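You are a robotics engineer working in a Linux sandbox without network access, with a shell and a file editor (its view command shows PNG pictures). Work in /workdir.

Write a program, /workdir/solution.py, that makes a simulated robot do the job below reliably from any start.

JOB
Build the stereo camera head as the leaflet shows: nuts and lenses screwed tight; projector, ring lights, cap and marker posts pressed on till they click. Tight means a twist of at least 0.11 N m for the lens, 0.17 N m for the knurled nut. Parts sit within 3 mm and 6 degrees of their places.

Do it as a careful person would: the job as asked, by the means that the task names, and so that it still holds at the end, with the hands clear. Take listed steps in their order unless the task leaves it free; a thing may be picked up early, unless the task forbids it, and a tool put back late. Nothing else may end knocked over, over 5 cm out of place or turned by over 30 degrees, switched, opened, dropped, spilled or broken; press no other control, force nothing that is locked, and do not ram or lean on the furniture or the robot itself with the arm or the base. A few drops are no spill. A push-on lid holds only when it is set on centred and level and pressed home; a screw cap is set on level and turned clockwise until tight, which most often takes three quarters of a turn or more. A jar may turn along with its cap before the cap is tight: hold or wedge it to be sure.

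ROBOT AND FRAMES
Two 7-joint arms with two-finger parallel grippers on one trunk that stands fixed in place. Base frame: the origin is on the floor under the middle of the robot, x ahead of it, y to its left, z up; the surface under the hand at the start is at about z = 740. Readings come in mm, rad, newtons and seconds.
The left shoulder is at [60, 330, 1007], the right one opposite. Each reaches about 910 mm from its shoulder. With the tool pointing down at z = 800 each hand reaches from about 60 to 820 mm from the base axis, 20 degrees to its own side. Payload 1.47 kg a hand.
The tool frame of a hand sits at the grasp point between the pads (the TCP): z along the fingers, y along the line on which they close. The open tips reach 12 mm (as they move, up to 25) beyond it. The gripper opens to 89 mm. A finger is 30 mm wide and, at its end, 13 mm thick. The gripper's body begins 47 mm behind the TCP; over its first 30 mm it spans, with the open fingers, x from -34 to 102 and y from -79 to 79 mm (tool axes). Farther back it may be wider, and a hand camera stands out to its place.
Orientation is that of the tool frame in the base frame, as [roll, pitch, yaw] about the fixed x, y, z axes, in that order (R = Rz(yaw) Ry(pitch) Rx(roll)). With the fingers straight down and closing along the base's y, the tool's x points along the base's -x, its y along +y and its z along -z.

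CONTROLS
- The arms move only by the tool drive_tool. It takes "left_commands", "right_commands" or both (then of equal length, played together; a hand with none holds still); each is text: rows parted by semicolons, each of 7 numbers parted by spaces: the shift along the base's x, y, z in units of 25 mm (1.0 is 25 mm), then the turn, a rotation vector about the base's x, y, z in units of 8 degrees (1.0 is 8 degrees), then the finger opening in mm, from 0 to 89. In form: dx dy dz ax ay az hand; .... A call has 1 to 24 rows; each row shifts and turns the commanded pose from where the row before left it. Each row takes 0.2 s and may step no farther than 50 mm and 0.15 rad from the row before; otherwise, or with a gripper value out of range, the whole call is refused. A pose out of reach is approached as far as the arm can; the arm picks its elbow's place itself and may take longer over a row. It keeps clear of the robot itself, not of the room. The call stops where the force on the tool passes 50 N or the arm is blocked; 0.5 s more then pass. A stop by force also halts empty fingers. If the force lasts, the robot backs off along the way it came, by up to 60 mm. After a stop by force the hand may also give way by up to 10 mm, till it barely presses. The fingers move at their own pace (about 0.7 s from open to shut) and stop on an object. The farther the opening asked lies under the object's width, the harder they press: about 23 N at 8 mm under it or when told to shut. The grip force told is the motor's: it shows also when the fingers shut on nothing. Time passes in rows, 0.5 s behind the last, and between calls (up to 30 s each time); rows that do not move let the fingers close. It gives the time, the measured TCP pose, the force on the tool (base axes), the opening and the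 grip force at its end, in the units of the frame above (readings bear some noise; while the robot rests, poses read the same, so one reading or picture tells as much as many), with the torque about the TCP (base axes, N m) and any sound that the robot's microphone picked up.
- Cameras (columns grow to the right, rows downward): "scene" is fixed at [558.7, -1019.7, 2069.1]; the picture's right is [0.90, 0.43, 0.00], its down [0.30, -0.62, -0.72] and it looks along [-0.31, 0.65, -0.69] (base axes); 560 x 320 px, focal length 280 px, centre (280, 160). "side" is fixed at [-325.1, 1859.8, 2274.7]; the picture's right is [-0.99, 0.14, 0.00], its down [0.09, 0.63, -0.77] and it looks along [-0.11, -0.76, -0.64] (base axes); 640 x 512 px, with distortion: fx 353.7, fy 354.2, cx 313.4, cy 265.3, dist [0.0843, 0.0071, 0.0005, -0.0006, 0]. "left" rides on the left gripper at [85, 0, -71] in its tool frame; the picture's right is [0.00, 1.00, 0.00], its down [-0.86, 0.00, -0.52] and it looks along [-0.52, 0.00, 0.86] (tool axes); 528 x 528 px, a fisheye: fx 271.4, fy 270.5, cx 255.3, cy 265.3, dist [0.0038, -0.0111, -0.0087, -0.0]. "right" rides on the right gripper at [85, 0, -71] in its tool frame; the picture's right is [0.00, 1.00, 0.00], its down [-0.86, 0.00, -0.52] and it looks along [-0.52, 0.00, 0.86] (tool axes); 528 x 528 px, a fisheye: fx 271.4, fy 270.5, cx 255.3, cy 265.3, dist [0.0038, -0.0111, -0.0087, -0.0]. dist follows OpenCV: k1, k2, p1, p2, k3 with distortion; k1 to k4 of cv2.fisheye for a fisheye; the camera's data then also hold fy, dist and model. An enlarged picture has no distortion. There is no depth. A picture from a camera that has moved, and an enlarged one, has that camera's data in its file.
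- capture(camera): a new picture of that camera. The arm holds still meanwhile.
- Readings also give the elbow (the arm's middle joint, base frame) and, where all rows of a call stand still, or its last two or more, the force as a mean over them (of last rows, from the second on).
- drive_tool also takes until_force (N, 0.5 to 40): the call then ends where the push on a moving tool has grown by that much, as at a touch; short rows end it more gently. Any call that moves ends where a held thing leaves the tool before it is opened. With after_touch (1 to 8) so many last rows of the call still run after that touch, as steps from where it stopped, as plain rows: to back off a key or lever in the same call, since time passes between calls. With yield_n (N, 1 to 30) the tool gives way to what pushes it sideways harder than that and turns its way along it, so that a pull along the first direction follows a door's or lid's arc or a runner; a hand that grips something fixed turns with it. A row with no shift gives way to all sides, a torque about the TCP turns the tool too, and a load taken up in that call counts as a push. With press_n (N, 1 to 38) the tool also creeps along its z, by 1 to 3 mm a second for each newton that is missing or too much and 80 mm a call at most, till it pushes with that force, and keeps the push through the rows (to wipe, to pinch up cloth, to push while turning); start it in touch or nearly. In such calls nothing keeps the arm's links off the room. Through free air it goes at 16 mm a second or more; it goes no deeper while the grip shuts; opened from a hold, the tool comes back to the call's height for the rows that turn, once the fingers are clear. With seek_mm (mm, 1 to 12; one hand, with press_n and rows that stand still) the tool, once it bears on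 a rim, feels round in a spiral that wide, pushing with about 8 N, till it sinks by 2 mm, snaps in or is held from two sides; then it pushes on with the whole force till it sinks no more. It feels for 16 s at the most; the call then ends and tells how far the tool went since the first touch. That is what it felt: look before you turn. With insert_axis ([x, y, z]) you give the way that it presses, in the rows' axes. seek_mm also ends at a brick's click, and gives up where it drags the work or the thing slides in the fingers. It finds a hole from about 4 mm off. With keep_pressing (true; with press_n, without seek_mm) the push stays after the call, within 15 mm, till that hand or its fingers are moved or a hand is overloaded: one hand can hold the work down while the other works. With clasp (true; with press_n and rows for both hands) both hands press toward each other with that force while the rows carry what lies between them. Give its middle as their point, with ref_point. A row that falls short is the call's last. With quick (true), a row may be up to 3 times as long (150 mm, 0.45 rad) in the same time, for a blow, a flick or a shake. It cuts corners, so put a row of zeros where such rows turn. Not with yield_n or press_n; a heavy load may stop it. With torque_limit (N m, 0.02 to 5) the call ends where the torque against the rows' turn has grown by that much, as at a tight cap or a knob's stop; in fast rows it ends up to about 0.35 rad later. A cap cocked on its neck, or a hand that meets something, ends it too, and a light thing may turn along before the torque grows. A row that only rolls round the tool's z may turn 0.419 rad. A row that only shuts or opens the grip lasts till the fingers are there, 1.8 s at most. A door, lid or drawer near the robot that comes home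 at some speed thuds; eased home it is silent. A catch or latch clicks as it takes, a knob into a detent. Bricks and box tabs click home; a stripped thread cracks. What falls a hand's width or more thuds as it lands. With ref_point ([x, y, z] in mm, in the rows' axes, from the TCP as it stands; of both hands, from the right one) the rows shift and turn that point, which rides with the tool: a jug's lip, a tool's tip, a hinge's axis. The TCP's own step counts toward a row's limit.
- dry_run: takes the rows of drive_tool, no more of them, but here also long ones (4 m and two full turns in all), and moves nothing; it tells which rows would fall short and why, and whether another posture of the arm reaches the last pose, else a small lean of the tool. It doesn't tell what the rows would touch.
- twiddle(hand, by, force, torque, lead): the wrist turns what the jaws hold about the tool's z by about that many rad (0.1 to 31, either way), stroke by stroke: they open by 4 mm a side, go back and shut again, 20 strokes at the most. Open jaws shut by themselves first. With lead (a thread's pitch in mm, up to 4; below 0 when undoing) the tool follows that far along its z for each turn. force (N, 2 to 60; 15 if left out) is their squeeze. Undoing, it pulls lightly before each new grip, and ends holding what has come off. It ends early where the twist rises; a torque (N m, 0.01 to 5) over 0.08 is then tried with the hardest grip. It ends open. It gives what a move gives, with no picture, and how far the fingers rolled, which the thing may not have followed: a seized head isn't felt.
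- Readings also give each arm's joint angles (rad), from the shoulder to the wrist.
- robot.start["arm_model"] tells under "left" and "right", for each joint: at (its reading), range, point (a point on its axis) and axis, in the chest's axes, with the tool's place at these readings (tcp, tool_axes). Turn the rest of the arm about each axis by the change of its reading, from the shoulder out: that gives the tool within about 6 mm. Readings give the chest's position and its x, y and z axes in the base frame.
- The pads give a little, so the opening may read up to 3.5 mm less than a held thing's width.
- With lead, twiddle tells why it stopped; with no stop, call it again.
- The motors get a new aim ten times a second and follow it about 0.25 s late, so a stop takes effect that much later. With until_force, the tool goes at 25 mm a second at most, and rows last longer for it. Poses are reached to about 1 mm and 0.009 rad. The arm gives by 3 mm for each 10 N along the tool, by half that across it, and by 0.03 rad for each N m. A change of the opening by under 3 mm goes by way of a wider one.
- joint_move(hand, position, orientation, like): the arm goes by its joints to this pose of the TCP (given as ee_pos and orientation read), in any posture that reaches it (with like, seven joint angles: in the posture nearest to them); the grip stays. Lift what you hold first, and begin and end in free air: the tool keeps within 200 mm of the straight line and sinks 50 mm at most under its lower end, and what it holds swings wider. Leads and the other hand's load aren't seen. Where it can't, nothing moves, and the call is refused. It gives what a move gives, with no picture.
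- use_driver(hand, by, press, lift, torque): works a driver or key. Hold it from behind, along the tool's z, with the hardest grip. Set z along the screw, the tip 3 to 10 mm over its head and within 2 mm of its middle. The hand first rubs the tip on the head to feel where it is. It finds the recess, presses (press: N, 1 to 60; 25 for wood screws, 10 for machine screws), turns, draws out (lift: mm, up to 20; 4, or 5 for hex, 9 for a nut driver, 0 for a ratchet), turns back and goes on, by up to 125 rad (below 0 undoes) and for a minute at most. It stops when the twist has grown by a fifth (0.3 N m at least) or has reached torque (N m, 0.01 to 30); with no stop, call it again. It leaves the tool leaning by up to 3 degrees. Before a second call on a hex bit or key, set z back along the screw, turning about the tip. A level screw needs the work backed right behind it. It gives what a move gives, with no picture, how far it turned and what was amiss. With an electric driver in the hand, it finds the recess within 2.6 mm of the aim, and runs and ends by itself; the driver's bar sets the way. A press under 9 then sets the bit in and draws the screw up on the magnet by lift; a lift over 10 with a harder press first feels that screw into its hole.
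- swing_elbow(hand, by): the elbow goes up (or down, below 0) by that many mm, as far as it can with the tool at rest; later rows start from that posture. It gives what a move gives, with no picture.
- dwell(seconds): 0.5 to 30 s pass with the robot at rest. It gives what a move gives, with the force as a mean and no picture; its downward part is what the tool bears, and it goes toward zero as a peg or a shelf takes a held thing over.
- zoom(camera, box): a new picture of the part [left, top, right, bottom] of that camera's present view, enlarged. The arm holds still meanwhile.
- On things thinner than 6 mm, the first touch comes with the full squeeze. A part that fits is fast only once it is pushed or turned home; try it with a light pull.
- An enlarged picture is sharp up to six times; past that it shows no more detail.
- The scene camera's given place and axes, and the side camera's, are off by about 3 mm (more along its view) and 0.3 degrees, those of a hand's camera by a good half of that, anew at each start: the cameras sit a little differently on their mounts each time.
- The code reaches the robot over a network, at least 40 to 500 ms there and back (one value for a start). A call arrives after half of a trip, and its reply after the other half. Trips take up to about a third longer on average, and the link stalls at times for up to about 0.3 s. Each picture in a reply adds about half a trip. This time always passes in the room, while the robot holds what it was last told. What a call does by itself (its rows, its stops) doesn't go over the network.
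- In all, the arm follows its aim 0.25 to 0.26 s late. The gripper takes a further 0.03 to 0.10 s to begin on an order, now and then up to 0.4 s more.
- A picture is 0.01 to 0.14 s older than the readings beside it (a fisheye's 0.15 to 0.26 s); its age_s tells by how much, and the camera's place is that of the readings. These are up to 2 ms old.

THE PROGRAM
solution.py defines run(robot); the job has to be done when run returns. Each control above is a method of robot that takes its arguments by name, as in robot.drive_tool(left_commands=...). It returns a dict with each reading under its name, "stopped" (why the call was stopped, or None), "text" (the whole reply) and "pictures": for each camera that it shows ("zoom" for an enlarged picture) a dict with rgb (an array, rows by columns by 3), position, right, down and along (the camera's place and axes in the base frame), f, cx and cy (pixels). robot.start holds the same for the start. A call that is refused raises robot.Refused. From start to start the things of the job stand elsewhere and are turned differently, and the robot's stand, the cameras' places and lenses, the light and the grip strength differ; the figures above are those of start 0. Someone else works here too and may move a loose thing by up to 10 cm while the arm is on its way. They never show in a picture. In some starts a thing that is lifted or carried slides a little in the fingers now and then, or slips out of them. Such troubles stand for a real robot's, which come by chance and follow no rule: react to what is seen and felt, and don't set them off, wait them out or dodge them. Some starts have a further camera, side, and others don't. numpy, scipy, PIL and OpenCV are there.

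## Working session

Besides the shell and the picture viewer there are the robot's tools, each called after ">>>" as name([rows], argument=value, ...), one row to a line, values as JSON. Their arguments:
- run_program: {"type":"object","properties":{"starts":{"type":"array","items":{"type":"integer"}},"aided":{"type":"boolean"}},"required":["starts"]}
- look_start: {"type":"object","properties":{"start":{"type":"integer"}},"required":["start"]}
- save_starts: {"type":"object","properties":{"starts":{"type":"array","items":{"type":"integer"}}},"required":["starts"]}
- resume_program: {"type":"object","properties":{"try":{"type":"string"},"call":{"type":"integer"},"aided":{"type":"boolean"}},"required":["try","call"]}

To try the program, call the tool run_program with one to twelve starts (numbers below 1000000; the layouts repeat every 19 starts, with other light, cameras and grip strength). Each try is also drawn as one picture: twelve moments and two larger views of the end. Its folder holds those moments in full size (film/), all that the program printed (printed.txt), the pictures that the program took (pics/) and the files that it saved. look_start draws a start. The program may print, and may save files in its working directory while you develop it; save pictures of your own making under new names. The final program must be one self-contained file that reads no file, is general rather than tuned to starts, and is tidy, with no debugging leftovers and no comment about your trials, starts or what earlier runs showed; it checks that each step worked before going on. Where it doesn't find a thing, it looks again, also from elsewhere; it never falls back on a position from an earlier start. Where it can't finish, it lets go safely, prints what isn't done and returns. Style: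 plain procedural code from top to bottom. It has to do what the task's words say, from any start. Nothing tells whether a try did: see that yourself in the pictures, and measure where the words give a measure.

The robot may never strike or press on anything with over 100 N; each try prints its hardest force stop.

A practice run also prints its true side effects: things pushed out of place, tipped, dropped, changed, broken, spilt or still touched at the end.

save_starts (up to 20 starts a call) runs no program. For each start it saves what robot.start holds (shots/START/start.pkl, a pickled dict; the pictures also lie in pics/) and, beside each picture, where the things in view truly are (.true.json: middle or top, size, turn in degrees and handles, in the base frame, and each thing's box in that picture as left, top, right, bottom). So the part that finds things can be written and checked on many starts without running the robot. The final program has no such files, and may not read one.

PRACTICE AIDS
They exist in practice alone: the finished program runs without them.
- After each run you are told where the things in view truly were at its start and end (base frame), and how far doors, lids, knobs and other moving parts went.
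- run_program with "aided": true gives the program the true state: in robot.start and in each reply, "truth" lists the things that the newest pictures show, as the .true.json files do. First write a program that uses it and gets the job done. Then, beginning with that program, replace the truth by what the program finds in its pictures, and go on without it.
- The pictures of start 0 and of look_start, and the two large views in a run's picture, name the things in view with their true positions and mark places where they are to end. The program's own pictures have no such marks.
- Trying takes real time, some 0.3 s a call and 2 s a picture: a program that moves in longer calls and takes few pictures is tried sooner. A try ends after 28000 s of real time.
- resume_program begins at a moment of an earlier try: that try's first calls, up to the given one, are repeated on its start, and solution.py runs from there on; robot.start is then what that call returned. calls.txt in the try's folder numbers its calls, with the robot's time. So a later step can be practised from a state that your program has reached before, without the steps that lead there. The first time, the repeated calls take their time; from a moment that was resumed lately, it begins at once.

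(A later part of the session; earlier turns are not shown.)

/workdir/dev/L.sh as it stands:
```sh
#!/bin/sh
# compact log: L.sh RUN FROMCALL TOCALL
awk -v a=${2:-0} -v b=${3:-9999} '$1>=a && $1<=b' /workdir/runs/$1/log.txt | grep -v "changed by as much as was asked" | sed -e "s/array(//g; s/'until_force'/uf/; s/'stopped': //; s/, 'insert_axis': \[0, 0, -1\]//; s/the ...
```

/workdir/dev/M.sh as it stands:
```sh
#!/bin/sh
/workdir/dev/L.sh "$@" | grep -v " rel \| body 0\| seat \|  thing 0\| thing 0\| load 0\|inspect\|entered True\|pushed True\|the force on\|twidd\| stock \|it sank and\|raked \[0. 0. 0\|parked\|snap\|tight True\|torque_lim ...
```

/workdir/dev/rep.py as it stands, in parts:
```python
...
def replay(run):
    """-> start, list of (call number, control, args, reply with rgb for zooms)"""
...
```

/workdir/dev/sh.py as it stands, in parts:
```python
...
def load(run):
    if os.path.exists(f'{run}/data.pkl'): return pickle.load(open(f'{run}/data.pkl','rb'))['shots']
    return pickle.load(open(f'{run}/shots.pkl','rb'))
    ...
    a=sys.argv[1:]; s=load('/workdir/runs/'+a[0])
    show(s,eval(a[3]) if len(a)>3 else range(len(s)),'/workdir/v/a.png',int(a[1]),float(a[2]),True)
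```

```bash
cd /workdir; dev/M.sh 026_start162 0 9999 200 | grep -v "== \|^ *[0-9]* *[0-9]* plan ('[a-z]*', [0-9], "; echo; dev/M.sh 026_start153 0 9999 200 | grep -v "== \|^ *[0-9]* *[0-9]* plan ('[a-z]*', [0-9], "; cat dev/rep.py; cat dev/cases.py | head -40
```

```text
 0 0 wanted range(0, 6)
 15 19 leaflet [([710.6, -45.9]), -7)]
 31 81 cameras [[ 1.5, -0.3, 1.3, 0.1, 0.1, 0.1]), [ 1.7, 1.2, -1. , -0. , 0.2, -0. ])]
 41 120 drive {} {'heard': 'thud'} [381.4, -74.3, 865.3] F [-0.1, -0.1, -0.2] gap 26.1
 42 123 DROP projector [381.4 -74.2 822.3]
 42 123 !! back off the projector was dropped on purpose score 0.74 [([351.0, -172.0, 753.0], 90)]
 63 171 hunt projector [ 231. 531. -224. 76.] [(0.87, [352, -172, 755], 90), (0.87, [352, -172, 755], 89), (0.87, [352, -172, 755], 89), (0.87, [352, -172, 755], 89), (0.87, [352, -172, 755], 89)] tru
 70 209 examined projector 0.76 [ 351.7 -172.2 754.2] tilt 91 E [-0.7 0.2 -1.2] yaw -73.0 tilt 90 cpu 11
 70 209 plan None
 75 239 dragged [ 343.3 -148.6 754.5] [ 352.1 -104.5 754.5] [([361.0, -126.0, 753.0], 90)]
 81 249 examined projector 0.76 [ 361. -125.9 754.3] tilt 91 E [-0. -0.1 -1.3] yaw -70.0 tilt 90 cpu 9
 81 249 plan None
 86 276 dragged [ 352.5 -102.4 754.7] [ 308.4 -111.1 754.7] [([314.0, -135.0, 753.0], 90)]
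 92 286 examined projector 0.77 [ 314.2 -135.3 753.9] tilt 91 E [-0.2 0.3 -0.9] yaw -70.0 tilt 90 cpu 8
 92 286 plan None
 92 286 plan ('right', 58, (90.0, 60.0, 0.0, 0.65), 'tilt', 91, 0, 'at', [ 305.5, -111.8, 754.2]), 'yaw', 110, '->', -90, 52, 52)
 107 328 set down [ 585.4 -128.7 739.8] 0
 113 340 examined projector 0.79 [ 585.1 -127.6 765. ] tilt 0 E [-0.1 -0.4 -0. ] yaw -90.0 tilt 0 cpu 7
 142 394 DROP camera module [445.6 -73.1 803.9]
 142 394 !! back off the camera module was dropped on purpose score 0.84 [([329.0, 292.0, 761.0], 0), ([445.0, -73.0, 774.0], 47)]
 159 432 on seat? False
 165 443 hunt camera module [ 296. 596. -223. 77.] [(0.79, [445, -73, 775], 47), (0.42, [548, -54, 758], 167), (0.4, [445, -73, 777], 123), (0.39, [548, -47, 759], 167), (0.35, [446, -71, 784], 61)] t
 172 476 examined camera module 0.74 [445.2 -72.9 775.4] tilt 47 E [-0.2 -0.1 -1.4] yaw -179.0 tilt 47 cpu 8
 172 476 plan ('right', 24, (0.0, -37.5, 0.0, 1.0), 'tilt', 47, 0, 'at', [445. , -57.6, 761. ]), 'yaw', -89, '->', -90, 52, 52)
 185 512 set down [ 525.7 -129.7 739.8] 0
 192 524 examined camera module 0.74 [ 525.3 -129.3 761. ] tilt 0 E [-0.3 0.3 -0. ] yaw -180.0 tilt 0 cpu 10
 222 583 DROP camera module [416.5 113.5 804.1]
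 222 583 !! back off the camera module was dropped on purpose score 0.87 [([311.0, 127.0, 758.0], 90), ([445.0, -73.0, 769.0], 0)]
 239 623 on seat? False
 245 634 hunt camera module [266. 566. -36. 264.] [(0.69, [310, 127, 759], 90), (0.5, [301, 119, 759], 91), (0.42, [546, -24, 757], 169), (0.37, [555, -19, 756], 121), (0.36, [541, 171, 761], 149)] tr
 252 666 examined camera module 0.74 [310.5 127.5 758.6] tilt 90 E [ 0.5 -0.5 -0.6] yaw -49.0 tilt 90 cpu 9
 252 666 plan ('right', 64, (0.0, 60.0, -6.0, 1.0), 'tilt', 90, 0, 'at', [294.6, 113.7, 758.6]), 'yaw', -139, '->', -90, 52, 52)
 268 713 set down [ 525.2 -128.4 739.8] 0
 275 726 examined camera module 0.75 [ 525.3 -127.1 761. ] tilt 0 E [-0.3 0.1 -0. ] yaw 0.0 tilt 0 cpu 12
 306 790 DROP face plate [511. -9.9 818.2]
 306 790 !! back off the face plate was dropped on purpose score 0.68 [([519.0, -18.0, 754.0], 21)]
 322 831 on seat? False
 328 842 hunt face plate [ 361. 661. -160. 140.] [(0.93, [519, -18, 755], 21), (0.93, [519, -18, 755], 21), (0.85, [519, -18, 755], 21), (0.45, [545, 113, 836], 96), (0.43, [548, 84, 837], 96)] truth 
 335 887 examined face plate 0.92 [519.2 -17.8 754.9] tilt 21 E [-0.2 -0.2 -0.9] yaw -85.0 tilt 21 cpu 2
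 335 887 plan ('right', 53, (270.0, -14.0, -40.0, 1.0), 'tilt', 21, 0, 'at', [517.8, -17.9, 751.2]), 'yaw', -85, '->', -90, 74, 74)
 342 903 drive {} {'the held thing left the tool'} [532.4, -50.2, 781.9] F [1.2, -0.5, 1.0] gap 48.1
 343 904 !! back off the fingers did not get the face plate score 0.9 [([516.0, -18.0, 755.0], 23)]
 360 942 on seat? False
 366 954 hunt face plate [ 367. 667. -168. 132.] [(0.93, [516, -18, 755], 22), (0.93, [516, -18, 755], 22), (0.85, [516, -18, 755], 22), (0.48, [545, -35, 759], 93), (0.36, [640, -20, 851], 81)] truth
 373 998 examined face plate 0.92 [516. -18. 755.3] tilt 22 E [ 0. -0. -0.3] yaw -86.0 tilt 23 cpu 1
 373 998 plan ('right', 56, (270.0, -14.0, -40.0, 1.0), 'tilt', 22, 0, 'at', [514.5, -18.1, 751.6]), 'yaw', -86, '->', -90, 74, 74)
 380 1014 drive {} {'the held thing left the tool'} [530.3, -52.1, 782.3] F [0.8, 0.3, 1.6] gap 47.4
 381 1015 !! back off the fingers did not get the face plate score 0.89 [([513.0, -18.0, 756.0], 25)]
 398 1050 on seat? False
 404 1061 hunt face plate [ 364. 664. -168. 132.] [(0.93, [513, -18, 757], 25), (0.85, [513, -18, 757], 25), (0.85, [513, -18, 757], 25), (0.48, [542, -35, 756], 93), (0.36, [548, -31, 768], 81)] trut
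 411 1106 examined face plate 0.93 [513. -17.9 756.3] tilt 25 E [ 0. -0.1 -0.3] yaw -89.0 tilt 25 cpu 1
 411 1106 plan ('right', 65, (270.0, -14.0, -40.0, 1.0), 'tilt', 25, 0, 'at', [511.3, -18. , 752.7]), 'yaw', -88, '->', -90, 74, 74)
 419 1122 !! back off the fingers did not get the face plate score 0.88 [([516.0, -17.0, 755.0], 23)]
 436 1155 on seat? False
 442 1166 hunt face plate [ 361. 661. -168. 132.] [(0.94, [516, -17, 755], 22), (0.94, [516, -17, 755], 22), (0.86, [516, -17, 755], 22), (0.44, [548, 124, 825], 96), (0.25, [562, 86, 867], 84)] truth
 449 1211 examined face plate 0.93 [516.4 -17.4 755.5] tilt 23 E [-0.4 0.4 -0.5] yaw -88.0 tilt 23 cpu 1
 449 1211 plan ('right', 64, (270.0, 14.0, 40.0, 1.0), 'tilt', 23, 0, 'at', [514.9, -17.5, 751.8]), 'yaw', -88, '->', -90, 74, 74)
 456 1226 drive {} {'the held thing left the tool'} [526.9, 18.6, 781.4] F [-0.6, 0.3, 0.4] gap 47.9
 457 1227 !! back off the fingers did not get the face plate score 0.92 [([514.0, -17.0, 755.0], 23)]
 474 1260 on seat? False
 480 1272 hunt face plate [ 365. 665. -167. 133.] [(0.93, [514, -18, 756], 23), (0.93, [514, -18, 756], 23), (0.93, [514, -18, 756], 23), (0.86, [514, -18, 756], 23), (0.39, [638, -20, 851], 82)] trut
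 487 1316 examined face plate 0.93 [514. -17.5 755.9] tilt 24 E [-0. 0.5 -0.9] yaw -85.0 tilt 23 cpu 1
 487 1316 plan ('left', 67, (90.0, 14.0, 40.0, 1.0), 'tilt', 24, 0, 'at', [512.4, -17.7, 752.2]), 'yaw', 95, '->', 90, 74, 74)
 497 1338 !! back off the fingers did not get the face plate score 0.88 [([513.0, -18.0, 756.0], 25)]
 514 1371 on seat? False
 520 1383 hunt face plate [ 362. 662. -167. 133.] [(0.93, [513, -18, 756], 24), (0.93, [513, -18, 756], 24), (0.85, [513, -18, 756], 24), (0.36, [548, -37, 763], 82), (0.35, [547, -7, 769], 82)] truth
 527 1428 examined face plate 0.92 [513. -17.9 755.8] tilt 24 E [-0. -0.1 0.2] yaw -87.0 tilt 25 cpu 2
 527 1428 plan ('right', 65, (270.0, 14.0, 40.0, 1.0), 'tilt', 24, 0, 'at', [511.4, -18. , 752.2]), 'yaw', -87, '->', -90, 74, 74)
 556 1480 DROP nut [ 421.3 -211.8 805.4]
 556 1480 !! back off the nut was dropped on purpose score 0.71 [([272.0, 123.0, 748.0], 0), ([406.0, -261.0, 748.0], 0)]
 576 1525 examined nut 0.79 [ 406. -260.9 748.5] tilt 0 E [-0. -0.1 -0.5] yaw 4.0 tilt 0 cpu 4
 631 1665 DROP nut [419.9 112.2 802.4]
 631 1665 !! back off the nut was dropped on purpose score 0.75 [([367.0, 116.0, 748.0], 0), ([453.0, -131.0, 795.0], 0)]
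 651 1709 examined nut 0.74 [366.8 116.6 748.5] tilt 0 E [ 0.2 -0.6 -0.5] yaw -108.0 tilt 0 cpu 7
 780 2002 plan ('right', 22, (0.0, 0.0, 0.0, 1.0), 'tilt', 0, 0, 'at', [ 323.4, -199.9, 740. ]), 'yaw', -105, '->', -90, 45, 36)
 815 2055 !! back off the ring light slipped out of the fingers score 0.83 [([458.0, 264.0, 747.0], 0), ([510.0, -220.0, 747.0], 0)]
 816 2056 drive {} {'the held thing left the tool'} [508.0, -218.4, 861.0] F [-0.8, 0.9, 0.9] gap 43.7
 836 2096 examined ring light 0.94 [ 510.4 -219.9 747. ] tilt 0 E [-0.4 -0.1 -0. ] yaw 17.0 tilt 0 cpu 2
 938 2251 truth [('face plat', [444.0, -8.0, 782.0], -90.0, 0), ('camera mo', [444.0, 56.0, 769.0], 1.0, 0), ('camera mo', [444.0, -72.0, 769.0], -178.0, 0), ('dot proje', [444.0, -8.0, 773.0], -90.0,
 938 2251 end built 14 cpu 1687

 0 0 wanted range(0, 6)
 14 21 leaflet [([776.4, -88.9]), 2)]
 30 91 cameras [[ 0.9, 1.3, -2.3, 0. , 0.1, 0.1]), [-1.4, -2.4, 0.2, 0. , -0.1, -0. ])]
 35 123 !! back off the projector is not where it was score 0.0 [([386.0, 247.0, 765.0], 0)]
 55 179 examined projector 0.82 [386.5 247.7 765. ] tilt 0 E [-0.5 -0.7 -0. ] yaw 80.0 tilt 0 cpu 1
 65 206 DROP projector [545.5 -8.6 795.1]
 65 206 !! back off the projector was dropped on purpose score 0.71 [([531.0, 8.0, 787.0], 0)]
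 82 252 on seat? False
 88 265 hunt projector [ 396. 696. -159. 141.] [(0.81, [531, 8, 789], 0), (0.81, [531, 8, 789], 0), (0.63, [531, 8, 768], 179), (0.63, [531, 8, 768], 179), (0.32, [532, 7, 763], 3)] truth [([531.0, 8.
 96 308 examined projector 0.8 [531.5 8.9 788.7] tilt 0 E [-0.5 -0.9 -1.7] yaw 82.0 tilt 0 cpu 1
 96 308 plan ('right', 11, (90.0, 0.0, 0.0, 1.0), 'tilt', 0, 0, 'at', [531.5, 8.7, 763.7]), 'yaw', 82, '->', -90, 52, 52)
 130 381 DROP camera module [ 540.5 -171.8 804.9]
 130 381 !! back off the camera module was dropped on purpose score 0.81 [([573.0, 181.0, 761.0], 0), ([540.0, -196.0, 761.0], 0)]
 154 442 examined camera module 0.75 [ 539.7 -195.9 761. ] tilt 0 E [ 0.3 -0.1 -0. ] yaw -148.0 tilt 0 cpu 5
 184 506 DROP camera module [544.7 54.9 804.9]
 184 506 !! back off the camera module was dropped on purpose score 0.87 [([650.0, 51.0, 758.0], 90), ([545.0, -73.0, 769.0], 0)]
 201 552 on seat? False
 207 565 hunt camera module [395. 695. -95. 205.] [(0.64, [651, 52, 759], 95), (0.52, [662, 53, 759], 89), (0.46, [659, 54, 756], 177), (0.44, [651, 54, 760], 97), (0.41, [658, 53, 761], 118)] truth [
 214 599 examined camera module 0.66 [650.3 51.6 758.8] tilt 90 E [-0.3 -0.6 -0.8] yaw 68.0 tilt 90 cpu 8
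 214 599 plan ('left', 86, (0.0, -67.5, 0.0, 1.0), 'tilt', 90, 20, 'at', [671.1, 54.4, 758.8]), 'yaw', -172, '->', 180, 52, 52)
 227 641 set down [412.5 172.2 745.9] 20
 235 658 examined camera module 0.74 [409.8 173. 761. ] tilt 0 E [-0.8 -1. -0. ] yaw 180.0 tilt 0 cpu 5
 265 726 raked [-25.2 3. 0. ] 0.1
 277 750 DROP face plate [609.4 -8.7 818.5]
 277 750 !! back off the face plate was dropped on purpose score 0.8 [([637.0, -25.0, 744.0], 0)]
 297 808 examined face plate 0.88 [637.1 -25.2 744. ] tilt 0 E [-0.1 0.2 -0. ] yaw -93.0 tilt 0 cpu 2
 297 808 plan ('left', 12, (90.0, 0.0, -20.0, 1.0), 'tilt', 0, 0, 'at', [637.1, -25.2, 740. ]), 'yaw', 87, '->', 90, 74, 74)
 329 880 DROP nut [ 553.3 -128.7 814. ]
 329 880 !! back off the nut was dropped on purpose score 0.74 [([763.0, 245.0, 748.0], 0), ([545.0, -127.0, 798.0], 41)]
 349 929 examined nut 0.31 [424.3 14.7 825.7] tilt 66 E [ 120.7 -141.7 -27.7] yaw 135.0 tilt 41 cpu 10
 353 951 on seat? False
 359 964 hunt nut [ 403. 703. -279. 21.] [(0.69, [545, -127, 799], 42), (0.5, [542, -127, 796], 18), (0.44, [542, -126, 801], 140), (0.43, [423, -13, 832], 42), (0.39, [566, -77, 797], 71)] truth [([7
 366 992 examined nut 0.82 [ 544.6 -127. 799.3] tilt 41 E [ 0.4 0. -1.3] yaw 135.0 tilt 41 cpu 1
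 366 992 plan ('right', 35, (0.0, 22.5, 0.0, 0.65), 'tilt', 41, 0, 'at', [ 549.8, -129. , 792.9]), 'yaw', -26, '->', -90, 41, 41)
 380 1037 set down [684.2 -50.7 740. ] 0
 386 1049 examined nut 0.84 [684.1 -50.2 748.5] tilt 0 E [-0.1 0.2 -0.5] yaw 77.0 tilt 0 cpu 1
 430 1175 plan ('left', 12, (0.0, 7.0, 0.0, 1.0), 'tilt', 0, 0, 'at', [762.7, 246. , 740. ]), 'yaw', 165, '->', 105, 41, 41)
 442 1203 DROP nut [604.9 143.8 804.1]
 442 1203 !! back off the nut was dropped on purpose score 0.7 [([656.0, 175.0, 748.0], 0), ([552.0, -131.0, 795.0], 0)]
 462 1248 examined nut 0.79 [656.1 176. 748.5] tilt 0 E [-0.1 -1. -0.5] yaw 129.0 tilt 0 cpu 2
 588 1566 plan ('right', 25, (0.0, 0.0, 0.0, 1.0), 'tilt', 0, 0, 'at', [ 450.1, -119.2, 740. ]), 'yaw', 165, '->', -106, 45, 36)
 716 1798 truth [('face plat', [544.0, -10.0, 782.0], -91.0, 0), ('camera mo', [545.0, 54.0, 769.0], -180.0, 0), ('camera mo', [544.0, -74.0, 769.0], -90.0, 0), ('dot proje', [544.0, -10.0, 773.0], -9
 716 1798 end built 14 cpu 302
exec(open('/workdir/dev/off.py').read())
import json,os
def replay(run):
    """-> start, list of (call number, control, args, reply with rgb for zooms)"""
    d=f'/workdir/runs/{run}'
    start,R=pickle.load(open(d+'/replies.pkl','rb'))
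    files=sorted(glob.glob(d+'/pics/*_zoom.png'),key=lambda f:int(os.path.basename(f).split('_')[0])); k=0; out=[]; last=dict(start)
    for n,(c,a,r) in enumerate(R,1):
        r={**{x:y for x,y in last.items() if x.startswith(('left_','right_'))},**r}; last=r
        if c=='zoom':
            r['file']=files[k]; k+=1
        out.append((n,c,a,r))
    return start,out
def toolof(r,h): return pose(r[h+'_ee_pos'],Rotation.from_euler('xyz',r[h+'_orientation']).as_matrix())
def viewof(a,r):
    h=a['camera']; p=dict(r['pictures']['zoom']); p['rgb']=cv2.imread(r['file'])[:,:,::-1]
    return make_view(h,p,[(shape(boxes=hand_boxes(r[h+'_finger_gap'])[:6]),toolof(r,h))])
def truth(r,name): return [t for t in r.get('truth') or [] if nm(t)==name]
exec(open('/workdir/dev/rep.py').read())
def load_cases(runs):
    out=[]
    for run in runs:
        start,R=replay(run); C=pickle.load(open(f'/workdir/runs/{run}/cases.pkl','rb'))
        for c in C:
            Z=[(a,r) for n,k,a,r in R if k=='zoom' and n<=c['call']][-3:]
            c['run']=run; c['zooms']=Z
            ts=truth(Z[-1][1],c['name']) or [c['truth']]
            c['truth']=min(ts,key=lambda t:np.linalg.norm(np.subtract(t['centre'],c['truth']['centre'])))
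            out.append(c)
    return out
def setup(c):
    reset(); state.reading={'chest position':[0,0,1007.]}
    for h in SIDE: state.hands[h].camera_error=c['errors'][h]
    state.body=c['body']; state.built=c['built']; state.fixtures=[(RACK,p) for p in c['fixtures']]
    state.things=[Record(name=n,pose=p,fast=False) for n,p in c['things']]
    return [viewof(a,r) for a,r in c['zooms']]
def crop(v,point,rad=45,size=130):
    u=project(v,np.array(point,float)); s=rad*v.focal/np.linalg.norm(point-v.mount[:3,3])
    M=np.array([[size/2/s,0,size/2-u[0]*size/2/s],[0,size/2/s,size/2-u[1]*size/2/s]])
    return cv2.warpAffine(np.clip(v.image[:,:,::-1],0,255).astype(np.uint8),M,(size,size),flags=cv2.INTER_CUBIC)
```

```bash
cd /workdir; cat > dev/t34.py <<'E'
import pickle,glob,numpy as np
for d in sorted(glob.glob('runs/0[12]*_start*')):
    try: s,R=pickle.load(open(d+'/replies.pkl','rb'))
    except Exception: continue
    for i,(c,k,r) in enumerate(R):
        if 'left the tool' in str(r.get('stopped')):
            h='left' if 'left_commands' in k else 'right'
            prev=[x for x in R[:i] if h+'_ee_pos' in x[2]]
            rows=k[h+'_commands'].split(';')
            if float(rows[0].split()[6])>prev[-1][2][h+'_finger_gap']-1: continue
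            print(d[5:],i,'gap',prev[-1][2][h+'_finger_gap'],'from',np.round(prev[-1][2][h+'_ee_pos']),'moved',np.round(np.subtract(r[h+'_ee_pos'],prev[-1][2][h+'_ee_pos'])),'rows',len(rows),rows[0][:40],str(r['stopped'])[:22], r.get('heard'))
E
python3 dev/t34.py; grep -c "slid" runs/02[36]*/log.txt | head -20; grep -h "load" runs/02[36]*/log.txt | awk -F'slid' '{print $2}' | awk -F']' '{print $1}' | tr -d '[' | awk '{if ($3<-1.8) n++} END {print n, NR}'
```

```text
023_start119 117 gap 58.0 from [623. 175. 862.] moved [-143.  -67.    2.] rows 8 -1.1217 -0.4982 0.0034 0.0030 0.0008 0.0 stopped in row 7 (left None
026_start157 331 gap 34.0 from [492. 151. 836.] moved [ 0. -0. -0.] rows 13 0.0043 0.0145 -0.0130 -0.0026 0.0006 -0. stopped in row 3 (left None
026_start162 341 gap 74.0 from [531. -50. 781.] moved [ 1. -0.  1.] rows 1 0.0000 0.0000 0.0000 0.0000 0.0000 0.000 stopped in row 1 (righ None
026_start162 379 gap 74.1 from [529. -52. 781.] moved [2. 0. 2.] rows 1 0.0000 0.0000 0.0000 0.0000 0.0000 0.000 stopped in row 1 (righ None
026_start162 455 gap 73.9 from [526.  18. 781.] moved [0. 0. 1.] rows 1 0.0000 0.0000 0.0000 0.0000 0.0000 0.000 stopped in row 1 (righ None
runs/023_start114/log.txt:14
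runs/023_start115/log.txt:19
runs/023_start116/log.txt:2
runs/023_start117/log.txt:14
runs/023_start119/log.txt:3
runs/023_start121/log.txt:20
runs/023_start122/log.txt:5
runs/023_start124/log.txt:14
runs/023_start126/log.txt:14
runs/023_start130/log.txt:14
runs/023_start131/log.txt:3
runs/023_start132/log.txt:14
runs/026_start153/log.txt:14
runs/026_start154/log.txt:3
runs/026_start157/log.txt:14
runs/026_start162/log.txt:14
6 181
```

```bash
cd /workdir; for r in runs/023_start*; do grep -H "back off" $r/log.txt | head -3 | cut -c6-200; done; dev/L.sh 026_start157 1283 1289; dev/L.sh 026_start162 811 817;  python3 - <<'E'
import pickle,numpy as np
for d,a,b in (('026_start157',1285,1288),('026_start162',812,816),('026_start157',329,333)):
    s,R=pickle.load(open('/workdir/runs/'+d+'/replies.pkl','rb'))
    for c,k,r in R[a:b]:
        h='left' if 'left_commands' in k or k.get('hand')=='left' else 'right'
        print(d,c,len(k.get(h+'_commands','').split(';')),r['clock'],r[h+'_ee_pos'],r[h+'_finger_gap'],r['stopped'],r.get('heard'))
E
```

```text
023_start115/log.txt: 244   546 !! back off  the nut does not go into its place score 0.0 [([539.0, 116.0, 801.0], 0), ([547.0, -124.0, 795.0], 0)]
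023_start115/log.txt: 267   603 !! back off  the nut is not where it was score 0.0 [([788.0, 336.0, 748.0], 0), ([547.0, -124.0, 795.0], 0)]
023_start116/log.txt:  54   150 !! back off  the camera module is not where it was score 0.0 [([362.0, 140.0, 761.0], 0), ([385.0, -254.0, 761.0], 0)]
023_start116/log.txt:  76   211 !! back off  the camera module slipped out of the fingers score 0.85 [([362.0, 140.0, 761.0], 0), ([422.0, -192.0, 759.0], 89)]
023_start116/log.txt:  77   212 !! back off  the hand was stopped on its way score 0.85 [([362.0, 140.0, 761.0], 0), ([418.0, -194.0, 758.0], 90)]
023_start119/log.txt:  34   117 !! back off  the projector is not where it was score 0.03 [([381.0, 392.0, 765.0], 0)]
023_start119/log.txt: 118   283 !! back off  the face plate slipped out of the fingers score 0.75 [([531.0, 127.0, 775.0], 48)]
023_start119/log.txt: 183   451 !! back off  the face plate is nowhere to be seen score 0.23 [([531.0, 127.0, 775.0], 48)]
023_start121/log.txt: 209   412 !! back off  the nut does not go into its place score 0.6 [([526.0, 363.0, 748.0], 0), ([498.0, -42.0, 801.0], 0)]
023_start121/log.txt: 291   615 !! back off  the nut is not where it was score 0.17 [([498.0, -43.0, 795.0], 0), ([509.0, 2.0, 795.0], 0)]
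023_start122/log.txt: 139   352 !! back off  the body is not where it was score 0.4 [([541.0, 36.0, 796.0], 10)]
023_start122/log.txt: 214   572 !! back off  the face plate is nowhere to be seen score 0.23 [([541.0, 36.0, 796.0], 10)]
023_start122/log.txt: 289   804 !! back off  the face plate is nowhere to be seen score 0.22 [([541.0, 36.0, 796.0], 10)]
023_start126/log.txt: 360   716 !! back off  the ring light is not where it was score 0.5 [([673.0, 204.0, 747.0], 0), ([543.0, -22.0, 794.0], 0)]
023_start130/log.txt:  33   105 !! back off  the projector is not where it was score 0.14 [([629.0, 338.0, 765.0], 0)]
023_start130/log.txt:  54   166 !! back off  the projector slipped out of the fingers score 0.75 [([607.0, 338.0, 770.0], 166)]
023_start130/log.txt: 201   425 !! back off  the nut slipped out of the fingers score 0.76 [([620.0, 210.0, 748.0], 0), ([565.0, -317.0, 748.0], 0)]
023_start131/log.txt:  80   178 !! back off  the camera module is not where it was score 0.0 [([835.0, 169.0, 761.0], 0), ([595.0, -24.0, 769.0], 0)]
023_start131/log.txt: 139   297 !! back off  the arm does not reach that far score 0.59 [([682.0, 2.0, 844.0], 0)]
023_start131/log.txt: 222   516 !! back off  the face plate is nowhere to be seen score 0.25 [([741.0, -84.0, 761.0], 37)]
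1287 3393 !! back off the marker post slipped out of the fingers score 0.76 [([360.0, 150.0, 789.0], 0), ([390.0, 109.0, 753.0], 97), ([543.0, 62.0, 789.0], 0)]
1288 3394 drive {} {'the held thing left the tool'} [360.1, 91.9, 881.0] F [-0.6, 0.4, 0.6] gap 8.9
 815 2055 !! back off the ring light slipped out of the fingers score 0.83 [([458.0, 264.0, 747.0], 0), ([510.0, -220.0, 747.0], 0)]
 816 2056 drive {} {'the held thing left the tool'} [508.0, -218.4, 861.0] F [-0.8, 0.9, 0.9] gap 43.7
026_start157 drive_tool 3 3390.0 [360.1, 92.0, 881.1] 8.9 None None
026_start157 dwell 1 3392.7 [379.8, -349.3, 998.7] 70.4 None None
026_start157 drive_tool 4 3393.6 [360.1, 91.9, 881.0] 8.9 stopped in row 1 (left hand): the held thing left the tool; the commanded pose is now the measured one None
026_start162 drive_tool 1 2051.0 [509.5, -217.9, 764.6] 52.9 None None
026_start162 drive_tool 5 2052.8 [508.5, -218.2, 860.3] 43.7 None None
026_start162 dwell 1 2055.4 [508.3, -218.4, 861.1] 43.7 None None
026_start162 drive_tool 4 2056.3 [508.0, -218.4, 861.0] 43.7 stopped in row 1 (right hand): the held thing left the tool; the commanded pose is now the measured one None
026_start157 drive_tool 1 933.4 [491.5, 151.1, 803.9] 36.0 None None
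026_start157 drive_tool 2 934.6 [492.4, 150.9, 835.5] 34.0 None None
026_start157 drive_tool 13 935.7 [492.8, 150.6, 835.0] 26.1 stopped in row 3 (left hand): the held thing left the tool; the commanded pose is now the measured one None
026_start157 dwell 1 938.4 [379.9, -350.3, 1001.4] 88.9 None None
```

```bash
cd /workdir; export OMP_NUM_THREADS=1 OPENBLAS_NUM_THREADS=1; dev/L.sh 026_start157 571 579; dev/L.sh 026_start157 727 733;  dev/L.sh 026_start157 776 782; cat > dev/t35.py <<'E'
exec(open('/workdir/dev/rep.py').read())
start,R=replay('026_start157')
ims=[]
for n,c,a,r in R:
    if c=='zoom' and n in (575,576,577,578,730,731,732,779,780,781,628,626,624):
        im=cv2.imread(r['file']); im=cv2.resize(im,(300,300)); cv2.putText(im,str(n),(5,20),0,0.7,(0,255,255),2); ims.append(im)
cv2.imwrite('/workdir/v/a.png',np.hstack(ims))
E
python3 dev/t35.py
```

```text
 571 1516 examined lens 0.64 [495. 154.9 772.4] tilt 179 E [-135. 53.1 -16.4] yaw -72.0 tilt 91 cpu 5
 571 1516 stock [('ring', [402, 301], 0), ('ring', [566, -109], 0), ('mark', [360, 31], 0), ('mark', [360, 91], 0), ('mark', [361, 150], 0), ('cap', [485, -110], 0), ('nu
 571 1516 plan ('right', 8, (0.0, 0.0, 0.0, 1.0), 'tilt', 0, 0, 'at', [493. , -65.8, 740. ]), 'yaw', -89, '->', -90, 37, 41)
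 576 1533 thing 0.66 moved [ 0.4 -1.1 0. ] E [-0.4 0.9 -0.5] yaw -65.0 tilt 0
 578 1535 !! back off the nut is not where it was score 0.51 [([469.0, 302.0, 748.0], 0), ([493.0, -66.0, 748.0], 0)]
 727 1898 examined lens 0.66 [495.3 25.8 772.5] tilt 179 E [-135.3 182.2 -16.5] yaw -72.0 tilt 91 cpu 6
 727 1898 stock [('ring', [402, 301], 0), ('ring', [566, -109], 0), ('mark', [360, 31], 0), ('mark', [359, 91], 0), ('mark', [361, 150], 0), ('cap', [485, -110], 0), ('nu
 727 1898 plan ('left', 21, (0.0, 0.0, -7.0, 1.0), 'tilt', 0, 0, 'at', [492.1, 241.1, 740. ]), 'yaw', 90, '->', 120, 37, 41)
 730 1911 thing 0.59 moved [-0.7 0.7 -0. ] E [ 0.6 -0.8 -0.5] yaw 178.0 tilt 0
 732 1913 !! back off the nut is not where it was score 0.37 [([492.0, 241.0, 748.0], 0), ([503.0, -31.0, 795.0], 0)]
 776 2016 examined lens 0.58 [496.8 155.9 773.5] tilt 171 E [-136.8 52.1 -17.5] yaw -72.0 tilt 91 cpu 6
 776 2016 stock [('ring', [402, 302], 0), ('ring', [566, -109], 0), ('mark', [360, 31], 0), ('mark', [359, 91], 0), ('mark', [360, 151], 0), ('cap', [485, -110], 0), ('nu
 776 2016 plan ('left', 30, (0.0, 0.0, -7.0, 0.65), 'tilt', 0, 0, 'at', [491.4, 241.9, 740. ]), 'yaw', 90, '->', 120, 37, 41)
 779 2029 thing 0.56 moved [ 0.3 -0.2 -0. ] E [ 0.3 -0.7 -0.5] yaw 178.0 tilt 0
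 781 2032 !! back off the nut is not where it was score 0.4 [([492.0, 241.0, 748.0], 0), ([503.0, -31.0, 795.0], 0)]
```

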